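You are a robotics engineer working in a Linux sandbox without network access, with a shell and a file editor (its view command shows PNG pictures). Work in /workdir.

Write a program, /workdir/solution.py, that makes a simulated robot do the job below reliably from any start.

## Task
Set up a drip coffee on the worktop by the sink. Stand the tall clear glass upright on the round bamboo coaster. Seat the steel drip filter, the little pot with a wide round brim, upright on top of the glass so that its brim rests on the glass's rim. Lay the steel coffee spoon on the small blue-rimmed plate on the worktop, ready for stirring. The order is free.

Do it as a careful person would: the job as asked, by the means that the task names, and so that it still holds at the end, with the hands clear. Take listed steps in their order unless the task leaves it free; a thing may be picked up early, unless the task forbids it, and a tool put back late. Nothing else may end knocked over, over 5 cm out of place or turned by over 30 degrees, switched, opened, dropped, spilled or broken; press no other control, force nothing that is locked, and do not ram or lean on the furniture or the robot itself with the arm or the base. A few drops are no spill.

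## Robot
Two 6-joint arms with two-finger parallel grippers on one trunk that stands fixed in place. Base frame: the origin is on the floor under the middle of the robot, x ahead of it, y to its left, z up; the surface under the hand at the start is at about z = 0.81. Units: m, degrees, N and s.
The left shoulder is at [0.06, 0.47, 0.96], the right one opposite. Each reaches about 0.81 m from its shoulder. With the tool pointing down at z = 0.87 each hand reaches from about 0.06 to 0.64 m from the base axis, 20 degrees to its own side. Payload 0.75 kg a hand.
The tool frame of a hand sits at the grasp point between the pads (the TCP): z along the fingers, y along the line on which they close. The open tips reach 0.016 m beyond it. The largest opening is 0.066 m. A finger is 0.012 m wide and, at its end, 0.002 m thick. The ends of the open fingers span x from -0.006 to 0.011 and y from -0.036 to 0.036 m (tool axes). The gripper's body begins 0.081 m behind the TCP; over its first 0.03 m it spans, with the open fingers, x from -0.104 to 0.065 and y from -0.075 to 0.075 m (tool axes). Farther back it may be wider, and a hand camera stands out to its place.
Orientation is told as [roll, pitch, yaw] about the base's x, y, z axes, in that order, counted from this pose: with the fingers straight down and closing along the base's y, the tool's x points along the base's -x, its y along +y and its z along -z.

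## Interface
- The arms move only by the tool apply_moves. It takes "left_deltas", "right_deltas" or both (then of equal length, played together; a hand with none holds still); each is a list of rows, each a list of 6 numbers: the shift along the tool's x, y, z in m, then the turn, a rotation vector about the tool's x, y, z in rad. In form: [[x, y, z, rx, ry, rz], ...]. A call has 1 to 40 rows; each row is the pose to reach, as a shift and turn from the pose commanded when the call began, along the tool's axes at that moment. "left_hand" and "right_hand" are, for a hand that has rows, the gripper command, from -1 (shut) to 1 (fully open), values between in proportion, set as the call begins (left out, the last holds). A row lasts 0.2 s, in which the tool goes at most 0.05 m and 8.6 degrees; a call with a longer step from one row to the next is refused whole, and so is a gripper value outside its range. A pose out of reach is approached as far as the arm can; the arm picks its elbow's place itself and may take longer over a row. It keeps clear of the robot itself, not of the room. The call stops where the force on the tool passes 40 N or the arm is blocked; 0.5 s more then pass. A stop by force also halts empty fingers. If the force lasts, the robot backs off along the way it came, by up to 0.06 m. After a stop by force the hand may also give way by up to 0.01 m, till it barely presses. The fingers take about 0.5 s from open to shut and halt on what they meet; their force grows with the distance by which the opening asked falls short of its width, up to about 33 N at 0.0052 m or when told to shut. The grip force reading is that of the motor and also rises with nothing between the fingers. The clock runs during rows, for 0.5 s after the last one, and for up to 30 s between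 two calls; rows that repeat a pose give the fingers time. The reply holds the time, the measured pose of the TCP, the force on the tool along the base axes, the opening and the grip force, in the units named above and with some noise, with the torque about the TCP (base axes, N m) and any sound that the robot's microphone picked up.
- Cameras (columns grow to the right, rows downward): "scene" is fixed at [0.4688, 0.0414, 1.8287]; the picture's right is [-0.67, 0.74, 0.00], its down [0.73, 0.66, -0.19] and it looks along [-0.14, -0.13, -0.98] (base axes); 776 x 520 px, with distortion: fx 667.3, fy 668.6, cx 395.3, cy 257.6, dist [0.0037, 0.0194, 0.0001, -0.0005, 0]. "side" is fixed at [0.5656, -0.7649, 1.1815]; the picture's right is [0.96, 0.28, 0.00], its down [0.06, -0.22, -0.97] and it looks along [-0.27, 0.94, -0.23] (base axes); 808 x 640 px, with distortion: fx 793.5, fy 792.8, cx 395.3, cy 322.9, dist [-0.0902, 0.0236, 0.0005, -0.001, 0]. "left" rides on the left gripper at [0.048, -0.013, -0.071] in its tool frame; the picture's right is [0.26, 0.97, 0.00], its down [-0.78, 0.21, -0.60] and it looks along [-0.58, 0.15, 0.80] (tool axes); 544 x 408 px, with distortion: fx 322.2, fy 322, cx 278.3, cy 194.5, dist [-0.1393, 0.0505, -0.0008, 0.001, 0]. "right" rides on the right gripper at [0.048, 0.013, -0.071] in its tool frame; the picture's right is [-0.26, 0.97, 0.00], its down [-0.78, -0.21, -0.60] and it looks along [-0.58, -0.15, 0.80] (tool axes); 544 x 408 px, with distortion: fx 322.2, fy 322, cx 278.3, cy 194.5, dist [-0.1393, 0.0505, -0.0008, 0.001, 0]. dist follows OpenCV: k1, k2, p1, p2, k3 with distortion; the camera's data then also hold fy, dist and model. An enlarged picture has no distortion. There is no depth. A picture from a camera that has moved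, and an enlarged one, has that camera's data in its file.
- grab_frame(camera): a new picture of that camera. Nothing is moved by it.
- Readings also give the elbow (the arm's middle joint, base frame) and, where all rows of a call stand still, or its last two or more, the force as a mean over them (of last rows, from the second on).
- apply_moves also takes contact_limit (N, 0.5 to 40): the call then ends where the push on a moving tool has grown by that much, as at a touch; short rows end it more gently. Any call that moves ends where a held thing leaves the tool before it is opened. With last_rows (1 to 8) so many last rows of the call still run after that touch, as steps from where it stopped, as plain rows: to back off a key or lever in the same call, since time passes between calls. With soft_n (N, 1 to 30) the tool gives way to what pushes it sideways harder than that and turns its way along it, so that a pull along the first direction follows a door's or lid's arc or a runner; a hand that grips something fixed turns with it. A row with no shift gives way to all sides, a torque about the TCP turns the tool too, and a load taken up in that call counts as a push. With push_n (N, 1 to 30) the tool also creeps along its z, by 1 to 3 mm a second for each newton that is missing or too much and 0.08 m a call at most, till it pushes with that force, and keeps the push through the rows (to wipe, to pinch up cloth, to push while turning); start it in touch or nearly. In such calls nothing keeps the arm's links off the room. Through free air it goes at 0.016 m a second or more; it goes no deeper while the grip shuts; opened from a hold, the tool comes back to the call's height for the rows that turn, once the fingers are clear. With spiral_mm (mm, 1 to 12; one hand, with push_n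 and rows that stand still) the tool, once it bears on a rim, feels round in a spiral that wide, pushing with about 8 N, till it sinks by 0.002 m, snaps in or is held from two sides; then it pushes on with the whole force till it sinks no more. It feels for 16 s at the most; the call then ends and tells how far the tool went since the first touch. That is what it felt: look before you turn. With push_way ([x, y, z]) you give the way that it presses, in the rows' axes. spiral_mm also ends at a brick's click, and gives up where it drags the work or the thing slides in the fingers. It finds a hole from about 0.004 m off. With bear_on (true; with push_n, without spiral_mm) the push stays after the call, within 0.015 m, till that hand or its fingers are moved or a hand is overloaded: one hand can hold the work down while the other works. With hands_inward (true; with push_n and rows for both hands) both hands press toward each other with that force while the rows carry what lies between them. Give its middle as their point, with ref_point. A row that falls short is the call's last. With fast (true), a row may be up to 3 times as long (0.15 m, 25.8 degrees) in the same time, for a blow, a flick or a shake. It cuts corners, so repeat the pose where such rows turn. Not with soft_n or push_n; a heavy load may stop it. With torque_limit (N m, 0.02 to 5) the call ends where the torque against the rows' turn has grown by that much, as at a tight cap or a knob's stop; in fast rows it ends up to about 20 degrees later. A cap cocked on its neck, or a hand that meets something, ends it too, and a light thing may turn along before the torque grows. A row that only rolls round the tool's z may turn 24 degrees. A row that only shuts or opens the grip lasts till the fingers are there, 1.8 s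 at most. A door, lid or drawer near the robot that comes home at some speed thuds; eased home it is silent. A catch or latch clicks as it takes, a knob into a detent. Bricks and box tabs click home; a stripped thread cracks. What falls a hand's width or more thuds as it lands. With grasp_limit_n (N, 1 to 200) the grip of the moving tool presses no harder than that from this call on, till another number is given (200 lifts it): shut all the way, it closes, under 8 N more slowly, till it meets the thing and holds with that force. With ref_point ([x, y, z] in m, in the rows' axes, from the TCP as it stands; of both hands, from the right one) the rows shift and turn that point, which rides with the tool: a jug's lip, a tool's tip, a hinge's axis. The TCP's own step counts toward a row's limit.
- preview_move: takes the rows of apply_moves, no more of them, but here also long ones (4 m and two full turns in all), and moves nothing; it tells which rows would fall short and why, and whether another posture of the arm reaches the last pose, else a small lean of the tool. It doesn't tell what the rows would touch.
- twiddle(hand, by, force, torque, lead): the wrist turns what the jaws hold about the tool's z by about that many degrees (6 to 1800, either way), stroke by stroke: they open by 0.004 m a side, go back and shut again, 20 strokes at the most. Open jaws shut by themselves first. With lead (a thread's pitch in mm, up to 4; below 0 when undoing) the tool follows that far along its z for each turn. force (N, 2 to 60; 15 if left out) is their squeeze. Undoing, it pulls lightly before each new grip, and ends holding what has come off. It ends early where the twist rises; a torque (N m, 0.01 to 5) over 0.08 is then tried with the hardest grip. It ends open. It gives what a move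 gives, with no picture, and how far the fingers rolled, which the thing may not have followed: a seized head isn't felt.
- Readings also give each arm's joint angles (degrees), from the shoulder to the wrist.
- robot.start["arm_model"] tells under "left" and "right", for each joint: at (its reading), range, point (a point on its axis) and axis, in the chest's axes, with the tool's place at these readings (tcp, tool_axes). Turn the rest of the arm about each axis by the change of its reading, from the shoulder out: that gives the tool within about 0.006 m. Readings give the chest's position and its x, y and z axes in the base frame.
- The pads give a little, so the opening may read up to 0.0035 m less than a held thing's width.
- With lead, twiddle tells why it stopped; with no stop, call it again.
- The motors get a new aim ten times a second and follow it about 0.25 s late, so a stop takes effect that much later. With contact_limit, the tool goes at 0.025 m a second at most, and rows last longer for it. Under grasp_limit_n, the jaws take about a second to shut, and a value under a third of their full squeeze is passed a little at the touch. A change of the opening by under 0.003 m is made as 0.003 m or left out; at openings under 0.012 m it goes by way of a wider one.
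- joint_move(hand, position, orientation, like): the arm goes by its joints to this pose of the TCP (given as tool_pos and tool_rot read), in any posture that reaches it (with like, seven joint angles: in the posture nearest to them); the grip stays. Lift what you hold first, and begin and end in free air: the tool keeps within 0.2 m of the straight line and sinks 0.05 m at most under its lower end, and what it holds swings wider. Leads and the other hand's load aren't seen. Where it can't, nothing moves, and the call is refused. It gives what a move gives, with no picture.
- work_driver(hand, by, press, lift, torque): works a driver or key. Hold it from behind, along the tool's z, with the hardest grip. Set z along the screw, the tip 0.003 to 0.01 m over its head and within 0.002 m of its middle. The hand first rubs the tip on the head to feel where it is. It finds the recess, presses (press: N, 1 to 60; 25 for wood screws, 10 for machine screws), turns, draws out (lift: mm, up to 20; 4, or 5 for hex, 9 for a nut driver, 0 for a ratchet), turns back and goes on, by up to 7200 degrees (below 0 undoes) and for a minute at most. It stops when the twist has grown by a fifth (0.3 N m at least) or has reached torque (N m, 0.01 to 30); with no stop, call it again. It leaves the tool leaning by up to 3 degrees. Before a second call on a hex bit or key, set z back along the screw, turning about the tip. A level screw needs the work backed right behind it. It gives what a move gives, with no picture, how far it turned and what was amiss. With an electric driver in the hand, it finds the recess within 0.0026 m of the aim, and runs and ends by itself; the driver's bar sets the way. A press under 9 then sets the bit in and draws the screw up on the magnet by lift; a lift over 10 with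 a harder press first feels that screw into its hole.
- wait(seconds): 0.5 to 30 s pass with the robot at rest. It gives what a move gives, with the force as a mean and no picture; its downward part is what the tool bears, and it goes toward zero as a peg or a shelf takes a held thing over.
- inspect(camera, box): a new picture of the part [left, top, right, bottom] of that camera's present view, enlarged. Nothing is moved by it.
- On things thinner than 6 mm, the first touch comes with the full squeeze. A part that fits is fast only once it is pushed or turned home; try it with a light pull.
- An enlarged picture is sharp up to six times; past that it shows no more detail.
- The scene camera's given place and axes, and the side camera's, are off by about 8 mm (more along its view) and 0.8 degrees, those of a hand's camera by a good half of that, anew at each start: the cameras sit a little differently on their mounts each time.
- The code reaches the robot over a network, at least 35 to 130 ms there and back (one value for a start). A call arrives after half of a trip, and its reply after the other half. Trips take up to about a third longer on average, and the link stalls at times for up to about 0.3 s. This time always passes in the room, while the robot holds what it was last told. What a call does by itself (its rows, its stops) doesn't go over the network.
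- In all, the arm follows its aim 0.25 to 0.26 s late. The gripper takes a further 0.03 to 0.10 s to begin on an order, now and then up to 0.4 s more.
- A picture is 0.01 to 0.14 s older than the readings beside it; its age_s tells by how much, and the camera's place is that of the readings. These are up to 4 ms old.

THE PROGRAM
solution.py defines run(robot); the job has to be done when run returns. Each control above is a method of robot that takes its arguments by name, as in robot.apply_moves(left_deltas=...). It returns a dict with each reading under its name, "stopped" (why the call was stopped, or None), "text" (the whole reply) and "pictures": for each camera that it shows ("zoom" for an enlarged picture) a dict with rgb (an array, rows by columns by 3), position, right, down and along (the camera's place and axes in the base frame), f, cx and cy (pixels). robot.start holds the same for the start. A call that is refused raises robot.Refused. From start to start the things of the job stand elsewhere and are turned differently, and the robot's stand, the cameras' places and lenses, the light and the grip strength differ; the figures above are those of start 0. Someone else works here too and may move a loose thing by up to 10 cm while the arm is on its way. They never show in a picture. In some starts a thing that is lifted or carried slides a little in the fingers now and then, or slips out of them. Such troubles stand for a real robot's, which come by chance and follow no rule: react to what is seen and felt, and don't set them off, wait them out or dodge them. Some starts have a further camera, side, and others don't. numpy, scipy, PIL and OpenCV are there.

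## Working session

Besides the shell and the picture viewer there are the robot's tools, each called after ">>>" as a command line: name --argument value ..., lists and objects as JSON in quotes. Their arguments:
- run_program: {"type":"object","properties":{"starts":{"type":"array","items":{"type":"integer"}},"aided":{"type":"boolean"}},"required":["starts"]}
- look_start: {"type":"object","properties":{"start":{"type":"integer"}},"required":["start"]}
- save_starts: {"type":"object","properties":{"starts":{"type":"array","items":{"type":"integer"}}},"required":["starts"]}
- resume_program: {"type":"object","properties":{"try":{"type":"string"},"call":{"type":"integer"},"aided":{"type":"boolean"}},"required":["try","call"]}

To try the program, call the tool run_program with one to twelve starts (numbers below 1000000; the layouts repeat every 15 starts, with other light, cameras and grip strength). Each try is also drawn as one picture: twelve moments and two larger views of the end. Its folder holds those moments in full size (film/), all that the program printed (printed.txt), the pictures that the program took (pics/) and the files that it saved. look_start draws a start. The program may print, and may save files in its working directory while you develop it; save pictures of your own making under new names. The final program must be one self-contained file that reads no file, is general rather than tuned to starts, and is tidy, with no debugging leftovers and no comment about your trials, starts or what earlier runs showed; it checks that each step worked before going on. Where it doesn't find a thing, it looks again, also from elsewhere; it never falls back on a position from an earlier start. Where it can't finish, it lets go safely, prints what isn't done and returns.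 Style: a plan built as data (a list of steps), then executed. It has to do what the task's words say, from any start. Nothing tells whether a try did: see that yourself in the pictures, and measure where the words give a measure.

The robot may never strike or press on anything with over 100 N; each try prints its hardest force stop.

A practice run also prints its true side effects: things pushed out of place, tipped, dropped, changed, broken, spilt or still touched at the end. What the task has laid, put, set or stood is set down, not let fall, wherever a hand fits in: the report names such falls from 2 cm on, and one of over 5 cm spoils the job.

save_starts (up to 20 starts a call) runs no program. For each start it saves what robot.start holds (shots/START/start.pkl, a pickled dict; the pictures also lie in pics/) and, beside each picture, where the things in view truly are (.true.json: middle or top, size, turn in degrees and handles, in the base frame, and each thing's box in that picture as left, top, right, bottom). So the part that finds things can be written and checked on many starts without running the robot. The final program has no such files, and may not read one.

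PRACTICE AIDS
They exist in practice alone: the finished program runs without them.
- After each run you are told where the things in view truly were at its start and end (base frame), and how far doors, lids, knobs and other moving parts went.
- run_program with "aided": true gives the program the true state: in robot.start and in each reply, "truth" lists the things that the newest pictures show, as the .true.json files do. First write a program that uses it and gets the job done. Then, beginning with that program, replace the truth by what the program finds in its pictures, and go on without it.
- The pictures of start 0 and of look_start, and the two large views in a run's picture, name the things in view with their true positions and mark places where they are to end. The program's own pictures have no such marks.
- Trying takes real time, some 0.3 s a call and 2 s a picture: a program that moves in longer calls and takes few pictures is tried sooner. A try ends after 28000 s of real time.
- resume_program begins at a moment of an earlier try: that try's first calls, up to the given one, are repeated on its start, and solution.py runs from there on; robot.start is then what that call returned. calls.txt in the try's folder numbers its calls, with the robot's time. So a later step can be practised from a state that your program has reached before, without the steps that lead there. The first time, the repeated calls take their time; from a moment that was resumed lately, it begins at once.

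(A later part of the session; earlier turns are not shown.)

```bash
cd /workdir; cat > mont.py <<'EOF'
import sys, cv2, numpy as np
def mont(files, out, cols, w=None, labels=None):
    ims=[cv2.imread(f) if isinstance(f,str) else f for f in files]
    if w: ims=[cv2.resize(i,(w,int(i.shape[0]*w/i.shape[1])),interpolation=cv2.INTER_AREA if w<i.shape[1] else cv2.INTER_CUBIC) for i in ims]
    H=max(i.shape[0] for i in ims); W=max(i.shape[1] for i in ims)
    rows=(len(ims)+cols-1)//cols
    M=np.zeros((rows*H,cols*W,3),np.uint8)
    for k,i in enumerate(ims):
        r,c=divmod(k,cols); M[r*H:r*H+i.shape[0],c*W:c*W+i.shape[1]]=i
        if labels: cv2.putText(M,str(labels[k]),(c*W+4,r*H+18),0,0.6,(0,255,255),2)
    cv2.imwrite(out,M)
if __name__=='__main__':
    mont(sys.argv[4:],sys.argv[1],int(sys.argv[2]),int(sys.argv[3]) or None,[f.split('/')[-1][:-4] for f in sys.argv[4:]])
EOF
mkdir -p v; python3 -c "
from mont import mont
mont([f'shots/{i}/pics/000_scene.png' for i in range(0,9)],'v/a.png',3,660,range(0,9))
mont([f'shots/{i}/pics/000_scene.png' for i in range(9,18)],'v/b.png',3,660,range(9,18))
"
python3 -c "
import json,glob
for i in range(20):
    d={}
    for f in glob.glob(f'shots/{i}/pics/*.true.json'):
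        j=json.load(open(f))
        for t in (j if isinstance(j,list) else j['things']): d[t['name']]=t
    print(i,json.load(open(f'shots/{i}/pics/000_scene.json'))['position'])
    for k,t in sorted(d.items()): print('   ',{a:b for a,b in t.items() if a!='box'})
" | head -150
```

```text
0 [0.4688, 0.0414, 1.8287]
    {'name': 'bamboo coaster', 'centre': [0.308, -0.092, 0.813], 'size': [0.094, 0.094, 0.006], 'yaw': 112.0, 'tilt': 0, 'foot_top_z': [0.81, 0.816]}
    {'name': 'coffee spoon', 'centre': [0.419, 0.2, 0.815], 'size': [0.15, 0.022, 0.01], 'yaw': 148.0, 'tilt': 0, 'foot_top_z': [0.81, 0.82]}
    {'name': 'drip coffee filter', 'centre': [0.293, 0.041, 0.843], 'size': [0.092, 0.092, 0.066], 'yaw': -162.0, 'tilt': 0, 'foot_top_z': [0.81, 0.876]}
    {'name': 'muddy lime', 'centre': [0.341, -0.3, 0.828], 'size': [0.039, 0.039, 0.035], 'yaw': -90.0, 'tilt': 0, 'foot_top_z': [0.81, 0.845]}
    {'name': 'small plate', 'centre': [0.505, -0.006, 0.821], 'size': [0.16, 0.152, 0.023], 'yaw': -4.0, 'tilt': 0, 'foot_top_z': [0.81, 0.833]}
    {'name': 'tall glass', 'centre': [0.57, -0.18, 0.868], 'size': [0.074, 0.075, 0.115], 'yaw': 31.0, 'tilt': 0, 'foot_top_z': [0.81, 0.925]}
1 [0.6362, -0.4548, 1.9228]
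    {'name': 'bag of lemons', 'centre': [0.744, -0.598, 1.236], 'size': [0.166, 0.123, 0.4], 'yaw': -90.0, 'tilt': 0, 'foot_top_z': [1.036, 1.436]}
    {'name': 'bamboo coaster', 'centre': [0.31, -0.094, 0.813], 'size': [0.094, 0.094, 0.006], 'yaw': -38.0, 'tilt': 0, 'foot_top_z': [0.81, 0.816]}
    {'name': 'coffee spoon', 'centre': [0.478, 0.217, 0.815], 'size': [0.15, 0.022, 0.01], 'yaw': -2.0, 'tilt': 0, 'foot_top_z': [0.81, 0.82]}
    {'name': 'drip coffee filter', 'centre': [0.337, 0.073, 0.843], 'size': [0.092, 0.092, 0.066], 'yaw': -130.0, 'tilt': 0, 'foot_top_z': [0.81, 0.876]}
    {'name': 'muddy lime', 'centre': [0.37, -0.211, 0.828], 'size': [0.039, 0.039, 0.035], 'yaw': -90.0, 'tilt': 0, 'foot_top_z': [0.81, 0.845]}
    {'name': 'sink tap spout', 'centre': [0.692, -0.862, 1.154], 'handles': [[0.592, -0.94, 1.142]], 'moves': 'turns', 'axis': [0.0, 0.0, 1.0], 'pivot': [0.75, -0.817, 0.904], 'now': 0.0, 'shut_open': [0.0, 60.0]}
    {'name': 'small plate', 'centre': [0.531, 0.08, 0.821], 'size': [0.16, 0.152, 0.023], 'yaw': 48.0, 'tilt': 0, 'foot_top_z': [0.81, 0.833]}
    {'name': 'tall glass', 'centre': [0.59, -0.158, 0.868], 'size': [0.074, 0.075, 0.115], 'yaw': -54.0, 'tilt': 0, 'foot_top_z': [0.81, 0.925]}
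2 [0.3604, -0.2285, 1.9865]
    {'name': 'bag of lemons', 'centre': [0.744, -0.598, 1.236], 'size': [0.166, 0.123, 0.4], 'yaw': -90.0, 'tilt': 0, 'foot_top_z': [1.036, 1.436]}
    {'name': 'bamboo coaster', 'centre': [0.299, -0.039, 0.813], 'size': [0.094, 0.094, 0.006], 'yaw': 138.0, 'tilt': 0, 'foot_top_z': [0.81, 0.816]}
    {'name': 'coffee spoon', 'centre': [0.388, 0.315, 0.815], 'size': [0.15, 0.022, 0.01], 'yaw': 6.0, 'tilt': 0, 'foot_top_z': [0.81, 0.82]}
    {'name': 'dish brush', 'centre': [0.4, 0.5, 0.83], 'size': [0.25, 0.05, 0.039], 'yaw': -90.0, 'tilt': 0, 'foot_top_z': [0.81, 0.849], 'handles': [[0.399, 0.565, 0.823]]}
    {'name': 'drip coffee filter', 'centre': [0.313, 0.182, 0.843], 'size': [0.092, 0.092, 0.066], 'yaw': 84.0, 'tilt': 0, 'foot_top_z': [0.81, 0.876]}
    {'name': 'muddy lime', 'centre': [0.37, -0.156, 0.828], 'size': [0.039, 0.039, 0.035], 'yaw': -90.0, 'tilt': 0, 'foot_top_z': [0.81, 0.845]}
    {'name': 'opened fish sauce bottle cap', 'centre': [0.72, 0.31, 1.004], 'size': [0.041, 0.041, 0.017], 'yaw': -90.0, 'tilt': 0, 'foot_top_z': [0.996, 1.013]}
    {'name': 'rice bowl', 'centre': [0.44, -0.522, 0.656], 'size': [0.109, 0.11, 0.056], 'yaw': -90.0, 'tilt': 0, 'foot_top_z': [0.628, 0.684]}
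    {'name': 'sink tap spout', 'centre': [0.692, -0.862, 1.154], 'handles': [[0.592, -0.94, 1.142]], 'moves': 'turns', 'axis': [0.0, 0.0, 1.0], 'pivot': [0.75, -0.817, 0.904], 'now': 0.0, 'shut_open': [0.0, 60.0]}
    {'name': 'small plate', 'centre': [0.46, -0.68, 0.639], 'size': [0.16, 0.152, 0.023], 'yaw': -90.0, 'tilt': 0, 'foot_top_z': [0.628, 0.651]}
    {'name': 'soap pump', 'centre': [0.756, -0.51, 0.965], 'handles': [[0.765, -0.51, 0.974]], 'moves': 'slides', 'axis': [0.0, 0.0, -1.0], 'now': -0.0, 'shut_open': [0.0, 0.014]}
    {'name': 'tall glass', 'centre': [0.547, -0.059, 0.868], 'size': [0.074, 0.075, 0.115], 'yaw': -56.0, 'tilt': 0, 'foot_top_z': [0.81, 0.925]}
3 [0.5932, -0.1225, 1.7616]
    {'name': 'bamboo coaster', 'centre': [0.319, -0.107, 0.813], 'size': [0.094, 0.094, 0.006], 'yaw': -92.0, 'tilt': 0, 'foot_top_z': [0.81, 0.816]}
    {'name': 'coffee spoon', 'centre': [0.469, 0.217, 0.815], 'size': [0.15, 0.022, 0.01], 'yaw': -77.0, 'tilt': 0, 'foot_top_z': [0.81, 0.82]}
    {'name': 'drip coffee filter', 'centre': [0.341, 0.113, 0.843], 'size': [0.092, 0.092, 0.066], 'yaw': -83.0, 'tilt': 0, 'foot_top_z': [0.81, 0.876]}
    {'name': 'muddy lime', 'centre': [0.341, -0.3, 0.828], 'size': [0.039, 0.039, 0.035], 'yaw': -90.0, 'tilt': 0, 'foot_top_z': [0.81, 0.845]}
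    {'name': 'small plate', 'centre': [0.569, 0.01, 0.821], 'size': [0.16, 0.152, 0.023], 'yaw': -3.0, 'tilt': 0, 'foot_top_z': [0.81, 0.833]}
    {'name': 'tall glass', 'centre': [0.474, -0.216, 0.868], 'size': [0.074, 0.075, 0.115], 'yaw': 23.0, 'tilt': 0, 'foot_top_z': [0.81, 0.925]}
4 [0.4509, -0.4934, 1.9501]
    {'name': 'bag of lemons', 'centre': [0.744, -0.598, 1.236], 'size': [0.166, 0.123, 0.4], 'yaw': -90.0, 'tilt': 0, 'foot_top_z': [1.036, 1.436]}
    {'name': 'bamboo coaster', 'centre': [0.3, -0.086, 0.813], 'size': [0.094, 0.094, 0.006], 'yaw': -140.0, 'tilt': 0, 'foot_top_z': [0.81, 0.816]}
    {'name': 'coffee spoon', 'centre': [0.339, 0.228, 0.815], 'size': [0.15, 0.022, 0.01], 'yaw': -58.0, 'tilt': 0, 'foot_top_z': [0.81, 0.82]}
    {'name': 'drip coffee filter', 'centre': [0.353, 0.058, 0.843], 'size': [0.092, 0.092, 0.066], 'yaw': -160.0, 'tilt': 0, 'foot_top_z': [0.81, 0.876]}
    {'name': 'muddy lime', 'centre': [0.37, -0.192, 0.828], 'size': [0.039, 0.039, 0.035], 'yaw': -90.0, 'tilt': 0, 'foot_top_z': [0.81, 0.845]}
    {'name': 'sink tap spout', 'centre': [0.692, -0.862, 1.154], 'handles': [[0.592, -0.94, 1.142]], 'moves': 'turns', 'axis': [0.0, 0.0, 1.0], 'pivot': [0.75, -0.817, 0.904], 'now': 0.0, 'shut_open': [0.0, 60.0]}
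    {'name': 'small plate', 'centre': [0.533, 0.056, 0.821], 'size': [0.16, 0.152, 0.023], 'yaw': -147.0, 'tilt': 0, 'foot_top_z': [0.81, 0.833]}
    {'name': 'tall glass', 'centre': [0.541, -0.125, 0.868], 'size': [0.074, 0.075, 0.115], 'yaw': 8.0, 'tilt': 0, 'foot_top_z': [0.81, 0.925]}
5 [0.3982, -0.4479, 1.9694]
    {'name': 'bamboo coaster', 'centre': [0.356, -0.105, 0.813], 'size': [0.094, 0.094, 0.006], 'yaw': -171.0, 'tilt': 0, 'foot_top_z': [0.81, 0.816]}
    {'name': 'coffee spoon', 'centre': [0.473, 0.252, 0.815], 'size': [0.15, 0.022, 0.01], 'yaw': 37.0, 'tilt': 0, 'foot_top_z': [0.81, 0.82]}
    {'name': 'drip coffee filter', 'centre': [0.398, 0.07, 0.843], 'size': [0.092, 0.092, 0.066], 'yaw': -104.0, 'tilt': 0, 'foot_top_z': [0.81, 0.876]}
    {'name': 'muddy lime', 'centre': [0.42, -0.219, 0.828], 'size': [0.039, 0.039, 0.035], 'yaw': -90.0, 'tilt': 0, 'foot_top_z': [0.81, 0.845]}
    {'name': 'sink tap spout', 'centre': [0.742, -0.862, 1.154], 'handles': [[0.642, -0.941, 1.142]], 'moves': 'turns', 'axis': [0.0, 0.0, 1.0], 'pivot': [0.8, -0.817, 0.904], 'now': 0.0, 'shut_open': [0.0, 60.0]}
    {'name': 'small plate', 'centre': [0.604, 0.055, 0.821], 'size': [0.16, 0.152, 0.023], 'yaw': 1.0, 'tilt': 0, 'foot_top_z': [0.81, 0.833]}
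    {'name': 'tall glass', 'centre': [0.56, -0.09, 0.868], 'size': [0.074, 0.075, 0.115], 'yaw': 39.0, 'tilt': 0, 'foot_top_z': [0.81, 0.925]}
6 [0.2428, -0.3722, 1.9842]
    {'name': 'bag of lemons', 'centre': [0.744, -0.598, 1.236], 'size': [0.166, 0.123, 0.4], 'yaw': -90.0, 'tilt': 0, 'foot_top_z': [1.036, 1.436]}
    {'name': 'bamboo coaster', 'centre': [0.347, -0.027, 0.813], 'size': [0.094, 0.094, 0.006], 'yaw': -86.0, 'tilt': 0, 'foot_top_z': [0.81, 0.816]}
    {'name': 'coffee spoon', 'centre': [0.308, 0.249, 0.815], 'size': [0.15, 0.022, 0.01], 'yaw': -106.0, 'tilt': 0, 'foot_top_z': [0.81, 0.82]}
    {'name': 'dish brush', 'centre': [0.4, 0.5, 0.83], 'size': [0.25, 0.05, 0.039], 'yaw': -90.0, 'tilt': 0, 'foot_top_z': [0.81, 0.849], 'handles': [[0.399, 0.565, 0.823]]}
    {'name': 'drip coffee filter', 'centre': [0.302, 0.098, 0.843], 'size': [0.092, 0.092, 0.066], 'yaw': 70.0, 'tilt': 0, 'foot_top_z': [0.81, 0.876]}
    {'name': 'muddy lime', 'centre': [0.42, -0.147, 0.829], 'size': [0.041, 0.041, 0.037], 'yaw': -90.0, 'tilt': 0, 'foot_top_z': [0.81, 0.847]}
    {'name': 'opened fish sauce bottle cap', 'centre': [0.72, 0.31, 1.004], 'size': [0.041, 0.041, 0.017], 'yaw': -90.0, 'tilt': 0, 'foot_top_z': [0.996, 1.013]}
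    {'name': 'sink tap spout', 'centre': [0.692, -0.862, 1.154], 'handles': [[0.592, -0.94, 1.142]], 'moves': 'turns', 'axis': [0.0, 0.0, 1.0], 'pivot': [0.75, -0.817, 0.904], 'now': 0.0, 'shut_open': [0.0, 60.0]}
    {'name': 'small plate', 'centre': [0.46, -0.68, 0.639], 'size': [0.16, 0.152, 0.023], 'yaw': -90.0, 'tilt': 0, 'foot_top_z': [0.628, 0.651]}
    {'name': 'tall glass', 'centre': [0.569, -0.167, 0.868], 'size': [0.074, 0.075, 0.115], 'yaw': 154.0, 'tilt': 0, 'foot_top_z': [0.81, 0.925]}
7 [0.6163, -0.0258, 1.7844]
    {'name': 'bamboo coaster', 'centre': [0.3, -0.198, 0.813], 'size': [0.094, 0.094, 0.006], 'yaw': 73.0, 'tilt': 0, 'foot_top_z': [0.81, 0.816]}
    {'name': 'coffee spoon', 'centre': [0.324, 0.18, 0.815], 'size': [0.15, 0.022, 0.01], 'yaw': 72.0, 'tilt': 0, 'foot_top_z': [0.81, 0.82]}
    {'name': 'dish brush', 'centre': [0.4, 0.4, 0.83], 'size': [0.25, 0.05, 0.039], 'yaw': -90.0, 'tilt': 0, 'foot_top_z': [0.81, 0.849], 'handles': [[0.399, 0.465, 0.823]]}
    {'name': 'drip coffee filter', 'centre': [0.346, -0.016, 0.843], 'size': [0.092, 0.092, 0.066], 'yaw': 126.0, 'tilt': 0, 'foot_top_z': [0.81, 0.876]}
    {'name': 'muddy lime', 'centre': [0.42, -0.23, 0.829], 'size': [0.041, 0.041, 0.037], 'yaw': -90.0, 'tilt': 0, 'foot_top_z': [0.81, 0.847]}
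    {'name': 'small plate', 'centre': [0.561, 0.001, 0.821], 'size': [0.16, 0.152, 0.023], 'yaw': -76.0, 'tilt': 0, 'foot_top_z': [0.81, 0.833]}
    {'name': 'tall glass', 'centre': [0.586, -0.175, 0.868], 'size': [0.074, 0.075, 0.115], 'yaw': -122.0, 'tilt': 0, 'foot_top_z': [0.81, 0.925]}
8 [0.6853, 0.0081, 1.7566]
    {'name': 'bamboo coaster', 'centre': [0.316, -0.155, 0.813], 'size': [0.094, 0.094, 0.006], 'yaw': -8.0, 'tilt': 0, 'foot_top_z': [0.81, 0.816]}
    {'name': 'coffee spoon', 'centre': [0.415, 0.206, 0.815], 'size': [0.15, 0.022, 0.01], 'yaw': -36.0, 'tilt': 0, 'foot_top_z': [0.81, 0.82]}
    {'name': 'dish brush', 'centre': [0.4, 0.45, 0.83], 'size': [0.25, 0.05, 0.039], 'yaw': -90.0, 'tilt': 0, 'foot_top_z': [0.81, 0.849], 'handles': [[0.399, 0.515, 0.823]]}
    {'name': 'drip coffee filter', 'centre': [0.315, 0.025, 0.843], 'size': [0.092, 0.092, 0.066], 'yaw': 55.0, 'tilt': 0, 'foot_top_z': [0.81, 0.876]}
    {'name': 'muddy lime', 'centre': [0.42, -0.223, 0.829], 'size': [0.041, 0.041, 0.037], 'yaw': -90.0, 'tilt': 0, 'foot_top_z': [0.81, 0.847]}
    {'name': 'small plate', 'centre': [0.564, 0.011, 0.821], 'size': [0.16, 0.152, 0.023], 'yaw': 158.0, 'tilt': 0, 'foot_top_z': [0.81, 0.833]}
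    {'name': 'tall glass', 'centre': [0.546, -0.168, 0.868], 'size': [0.074, 0.075, 0.115], 'yaw': -32.0, 'tilt': 0, 'foot_top_z': [0.81, 0.925]}
9 [0.6207, -0.1192, 1.9887]
    {'name': 'bag of lemons', 'centre': [0.744, -0.598, 1.236], 'size': [0.166, 0.123, 0.4], 'yaw': -90.0, 'tilt': 0, 'foot_top_z': [1.036, 1.436]}
    {'name': 'bamboo coaster', 'centre': [0.329, -0.02, 0.813], 'size': [0.094, 0.094, 0.006], 'yaw': 166.0, 'tilt': 0, 'foot_top_z': [0.81, 0.816]}
    {'name': 'coffee spoon', 'centre': [0.309, 0.282, 0.815], 'size': [0.15, 0.022, 0.01], 'yaw': 50.0, 'tilt': 0, 'foot_top_z': [0.81, 0.82]}
    {'name': 'drip coffee filter', 'centre': [0.353, 0.129, 0.843], 'size': [0.092, 0.092, 0.066], 'yaw': -8.0, 'tilt': 0, 'foot_top_z': [0.81, 0.876]}
    {'name': 'muddy lime', 'centre': [0.37, -0.167, 0.828], 'size': [0.039, 0.039, 0.035], 'yaw': -90.0, 'tilt': 0, 'foot_top_z': [0.81, 0.845]}
    {'name': 'sink tap spout', 'centre': [0.692, -0.862, 1.154], 'handles': [[0.592, -0.94, 1.142]], 'moves': 'turns', 'axis': [0.0, 0.0, 1.0], 'pivot': [0.75, -0.817, 0.904], 'now': 0.0, 'shut_open': [0.0, 60.0]}
    {'name': 'small plate', 'centre': [0.46, -0.68, 0.639], 'size': [0.16, 0.152, 0.023], 'yaw': -90.0, 'tilt': 0, 'foot_top_z': [0.628, 0.651]}
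    {'name': 'tall glass', 'centre': [0.511, -0.131, 0.868], 'size': [0.074, 0.075, 0.115], 'yaw': 33.0, 'tilt': 0, 'foot_top_z': [0.81, 0.925]}
10 [0.2907, -0.172, 1.9477]
    {'name': 'bamboo coaster', 'centre': [0.33, -0.097, 0.813], 'size': [0.094, 0.094, 0.006], 'yaw': 170.0, 'tilt': 0, 'foot_top_z': [0.81, 0.816]}
    {'name': 'coffee spoon', 'centre': [0.397, 0.171, 0.815], 'size': [0.15, 0.022, 0.01], 'yaw': 180.0, 'tilt': 0, 'foot_top_z': [0.81, 0.82]}
    {'name': 'drip coffee filter', 'centre': [0.353, 0.039, 0.843], 'size': [0.092, 0.092, 0.066], 'yaw': 94.0, 'tilt': 0, 'foot_top_z': [0.81, 0.876]}
    {'name': 'muddy lime', 'centre': [0.42, -0.209, 0.829], 'size': [0.041, 0.041, 0.037], 'yaw': -90.0, 'tilt': 0, 'foot_top_z': [0.81, 0.847]}
    {'name': 'sink tap spout', 'centre': [0.692, -0.862, 1.154], 'handles': [[0.592, -0.94, 1.142]], 'moves': 'turns', 'axis': [0.0, 0.0, 1.0], 'pivot': [0.75, -0.817, 0.904], 'now': 0.0, 'shut_open': [0.0, 60.0]}
    {'name': 'small plate', 'centre': [0.536, 0.02, 0.821], 'size': [0.16, 0.152, 0.023], 'yaw': -83.0, 'tilt': 0, 'foot_top_z': [0.81, 0.833]}
    {'name': 'tall glass', 'centre': [0.55, -0.146, 0.868], 'size': [0.074, 0.075, 0.115], 'yaw': 135.0, 'tilt': 0, 'foot_top_z': [0.81, 0.925]}
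11 [0.2677, -0.4009, 1.9589]
    {'name': 'bamboo coaster', 'centre': [0.312, -0.139, 0.813], 'size': [0.094, 0.094, 0.006], 'yaw': -56.0, 'tilt': 0, 'foot_top_z': [0.81, 0.816]}
    {'name': 'coffee spoon', 'centre': [0.47, 0.151, 0.815], 'size': [0.15, 0.022, 0.01], 'yaw': -5.0, 'tilt': 0, 'foot_top_z': [0.81, 0.82]}
    {'name': 'dish brush', 'centre': [0.4, 0.45, 0.83], 'size': [0.25, 0.05, 0.039], 'yaw': -90.0, 'tilt': 0, 'foot_top_z': [0.81, 0.849], 'handles': [[0.399, 0.515, 0.823]]}
    {'name': 'drip coffee filter', 'centre': [0.36, 0.04, 0.843], 'size': [0.092, 0.092, 0.066], 'yaw': 170.0, 'tilt': 0, 'foot_top_z': [0.81, 0.876]}
    {'name': 'muddy lime', 'centre': [0.37, -0.278, 0.828], 'size': [0.039, 0.039, 0.035], 'yaw': -90.0, 'tilt': 0, 'foot_top_z': [0.81, 0.845]}
    {'name': 'sink tap spout', 'centre': [0.692, -0.912, 1.154], 'handles': [[0.592, -0.99, 1.142]], 'moves': 'turns', 'axis': [0.0, 0.0, 1.0], 'pivot': [0.75, -0.867, 0.904], 'now': 0.0, 'shut_open': [0.0, 60.0]}
    {'name': 'small plate', 'centre': [0.529, -0.018, 0.821], 'size': [0.16, 0.152, 0.023], 'yaw': -1.0, 'tilt': 0, 'foot_top_z': [0.81, 0.833]}
    {'name': 'tall glass', 'centre': [0.55, -0.212, 0.868], 'size': [0.074, 0.075, 0.115], 'yaw': -162.0, 'tilt': 0, 'foot_top_z': [0.81, 0.925]}
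12 [0.533, -0.0556, 1.9979]
    {'name': 'bag of chayote', 'centre': [0.745, -0.47, 1.234], 'size': [0.187, 0.126, 0.45], 'yaw': -90.0, 'tilt': 0, 'foot_top_z': [1.009, 1.459]}
    {'name': 'bag of lemons', 'centre': [0.744, -0.648, 1.236], 'size': [0.166, 0.123, 0.4], 'yaw': -90.0, 'tilt': 0, 'foot_top_z': [1.036, 1.436]}
    {'name': 'bamboo coaster', 'centre': [0.297, -0.045, 0.813], 'size': [0.094, 0.094, 0.006], 'yaw': 94.0, 'tilt': 0, 'foot_top_z': [0.81, 0.816]}
    {'name': 'coffee spoon', 'centre': [0.307, 0.31, 0.815], 'size': [0.15, 0.022, 0.01], 'yaw': 120.0, 'tilt': 0, 'foot_top_z': [0.81, 0.82]}
    {'name': 'dish brush', 'centre': [0.4, 0.45, 0.83], 'size': [0.25, 0.05, 0.039], 'yaw': -90.0, 'tilt': 0, 'foot_top_z': [0.81, 0.849], 'handles': [[0.399, 0.515, 0.823]]}
    {'name': 'drip coffee filter', 'centre': [0.331, 0.111, 0.843], 'size': [0.092, 0.092, 0.066], 'yaw': -100.0, 'tilt': 0, 'foot_top_z': [0.81, 0.876]}
    {'name': 'muddy lime', 'centre': [0.37, -0.161, 0.828], 'size': [0.039, 0.039, 0.035], 'yaw': -90.0, 'tilt': 0, 'foot_top_z': [0.81, 0.845]}
    {'name': 'opened fish sauce bottle cap', 'centre': [0.72, 0.26, 1.004], 'size': [0.041, 0.041, 0.017], 'yaw': -90.0, 'tilt': 0, 'foot_top_z': [0.996, 1.013]}
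    {'name': 'rice bowl', 'centre': [0.44, -0.572, 0.656], 'size': [0.109, 0.11, 0.056], 'yaw': -90.0, 'tilt': 0, 'foot_top_z': [0.628, 0.684]}
    {'name': 'sink tap spout', 'centre': [0.692, -0.912, 1.154], 'handles': [[0.592, -0.99, 1.142]], 'moves': 'turns', 'axis': [0.0, 0.0, 1.0], 'pivot': [0.75, -0.867, 0.904], 'now': 0.0, 'shut_open': [0.0, 60.0]}
    {'name': 'small plate', 'centre': [0.46, -0.73, 0.639], 'size': [0.16, 0.152, 0.023], 'yaw': -90.0, 'tilt': 0, 'foot_top_z': [0.628, 0.651]}
    {'name': 'soap pump', 'centre': [0.756, -0.56, 0.965], 'handles': [[0.765, -0.56, 0.974]], 'moves': 'slides', 'axis': [0.0, 0.0, -1.0], 'now': -0.0, 'shut_open': [0.0, 0.014]}
    {'name': 'tall glass', 'centre': [0.537, -0.031, 0.868], 'size': [0.074, 0.075, 0.115], 'yaw': -116.0, 'tilt': 0, 'foot_top_z': [0.81, 0.925]}
13 [0.6453, 0.0621, 1.9169]
    {'name': 'bag of chayote', 'centre': [0.745, -0.42, 1.234], 'size': [0.187, 0.126, 0.45], 'yaw': -90.0, 'tilt': 0, 'foot_top_z': [1.009, 1.459]}
    {'name': 'bag of lemons', 'centre': [0.744, -0.598, 1.236], 'size': [0.166, 0.123, 0.4], 'yaw': -90.0, 'tilt': 0, 'foot_top_z': [1.036, 1.436]}
    {'name': 'bamboo coaster', 'centre': [0.35, 0.061, 0.813], 'size': [0.094, 0.094, 0.006], 'yaw': 118.0, 'tilt': 0, 'foot_top_z': [0.81, 0.816]}
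    {'name': 'coffee spoon', 'centre': [0.41, 0.318, 0.815], 'size': [0.15, 0.022, 0.01], 'yaw': 168.0, 'tilt': 0, 'foot_top_z': [0.81, 0.82]}
    {'name': 'dish brush', 'centre': [0.4, 0.5, 0.83], 'size': [0.25, 0.05, 0.039], 'yaw': -90.0, 'tilt': 0, 'foot_top_z': [0.81, 0.849], 'handles': [[0.399, 0.565, 0.823]]}
    {'name': 'drip coffee filter', 'centre': [0.3, 0.202, 0.843], 'size': [0.092, 0.092, 0.066], 'yaw': 30.0, 'tilt': 0, 'foot_top_z': [0.81, 0.876]}
    {'name': 'muddy lime', 'centre': [0.42, -0.044, 0.829], 'size': [0.041, 0.041, 0.037], 'yaw': -90.0, 'tilt': 0, 'foot_top_z': [0.81, 0.847]}
    {'name': 'opened fish sauce bottle cap', 'centre': [0.72, 0.31, 1.004], 'size': [0.041, 0.041, 0.017], 'yaw': -90.0, 'tilt': 0, 'foot_top_z': [0.996, 1.013]}
    {'name': 'rice bowl', 'centre': [0.765, -0.632, 0.842], 'size': [0.109, 0.11, 0.056], 'yaw': -90.0, 'tilt': 0, 'foot_top_z': [0.814, 0.87]}
    {'name': 'sink tap spout', 'centre': [0.692, -0.862, 1.154], 'handles': [[0.592, -0.94, 1.142]], 'moves': 'turns', 'axis': [0.0, 0.0, 1.0], 'pivot': [0.75, -0.817, 0.904], 'now': 0.0, 'shut_open': [0.0, 60.0]}
    {'name': 'small plate', 'centre': [0.46, -0.68, 0.639], 'size': [0.16, 0.152, 0.023], 'yaw': -90.0, 'tilt': 0, 'foot_top_z': [0.628, 0.651]}
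    {'name': 'soap pump', 'centre': [0.756, -0.51, 0.965], 'handles': [[0.765, -0.51, 0.974]], 'moves': 'slides', 'axis': [0.0, 0.0, -1.0], 'now': -0.0, 'shut_open': [0.0, 0.014]}
    {'name': 'tall glass', 'centre': [0.578, -0.036, 0.868], 'size': [0.074, 0.075, 0.115], 'yaw': -42.0, 'tilt': 0, 'foot_top_z': [0.81, 0.925]}
14 [0.7431, -0.0967, 1.9321]
    {'name': 'bag of lemons', 'centre': [0.744, -0.598, 1.236], 'size': [0.166, 0.123, 0.4], 'yaw': -90.0, 'tilt': 0, 'foot_top_z': [1.036, 1.436]}
    {'name': 'bamboo coaster', 'centre': [0.32, 0.037, 0.813], 'size': [0.094, 0.094, 0.006], 'yaw': -7.0, 'tilt': 0, 'foot_top_z': [0.81, 0.816]}
    {'name': 'coffee spoon', 'centre': [0.41, 0.161, 0.815], 'size': [0.15, 0.022, 0.01], 'yaw': -85.0, 'tilt': 0, 'foot_top_z': [0.81, 0.82]}
    {'name': 'dish brush', 'centre': [0.4, 0.5, 0.83], 'size': [0.25, 0.05, 0.039], 'yaw': -90.0, 'tilt': 0, 'foot_top_z': [0.81, 0.849], 'handles': [[0.399, 0.565, 0.823]]}
    {'name': 'drip coffee filter', 'centre': [0.298, 0.149, 0.843], 'size': [0.092, 0.092, 0.066], 'yaw': -91.0, 'tilt': 0, 'foot_top_z': [0.81, 0.876]}
    {'name': 'rice bowl', 'centre': [0.44, -0.522, 0.656], 'size': [0.109, 0.11, 0.056], 'yaw': -90.0, 'tilt': 0, 'foot_top_z': [0.628, 0.684]}
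    {'name': 'sink tap spout', 'centre': [0.692, -0.862, 1.154], 'handles': [[0.592, -0.94, 1.142]], 'moves': 'turns', 'axis': [0.0, 0.0, 1.0], 'pivot': [0.75, -0.817, 0.904], 'now': 0.0, 'shut_open': [0.0, 60.0]}
    {'name': 'small plate', 'centre': [0.46, -0.68, 0.639], 'size': [0.16, 0.152, 0.023], 'yaw': -90.0, 'tilt': 0, 'foot_top_z': [0.628, 0.651]}
    {'name': 'soap pump', 'centre': [0.756, -0.51, 0.965], 'handles': [[0.765, -0.51, 0.974]], 'moves': 'slides', 'axis': [0.0, 0.0, -1.0], 'now': -0.0, 'shut_open': [0.0, 0.014]}
    {'name': 'tall glass', 'centre': [0.549, -0.032, 0.868], 'size': [0.074, 0.075, 0.115], 'yaw': 56.0, 'tilt': 0, 'foot_top_z': [0.81, 0.925]}
15 [0.2139, -0.2926, 1.9789]
    {'name': 'bamboo coaster', 'centre': [0.308, -0.092, 0.813], 'size': [0.094, 0.094, 0.006], 'yaw': 112.0, 'tilt': 0, 'foot_top_z': [0.81, 0.816]}
    {'name': 'coffee spoon', 'centre': [0.419, 0.2, 0.815], 'size': [0.15, 0.022, 0.01], 'yaw': 148.0, 'tilt': 0, 'foot_top_z': [0.81, 0.82]}
    {'name': 'drip coffee filter', 'centre': [0.293, 0.041, 0.843], 'size': [0.092, 0.092, 0.066], 'yaw': -162.0, 'tilt': 0, 'foot_top_z': [0.81, 0.876]}
    {'name': 'sink tap spout', 'centre': [0.692, -0.862, 1.154], 'handles': [[0.592, -0.94, 1.142]], 'moves': 'turns', 'axis': [0.0, 0.0, 1.0], 'pivot': [0.75, -0.817, 0.904], 'now': 0.0, 'shut_open': [0.0, 60.0]}Exception ignored on flushing sys.stdout:
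BrokenPipeError: [Errno 32] Broken pipe
```

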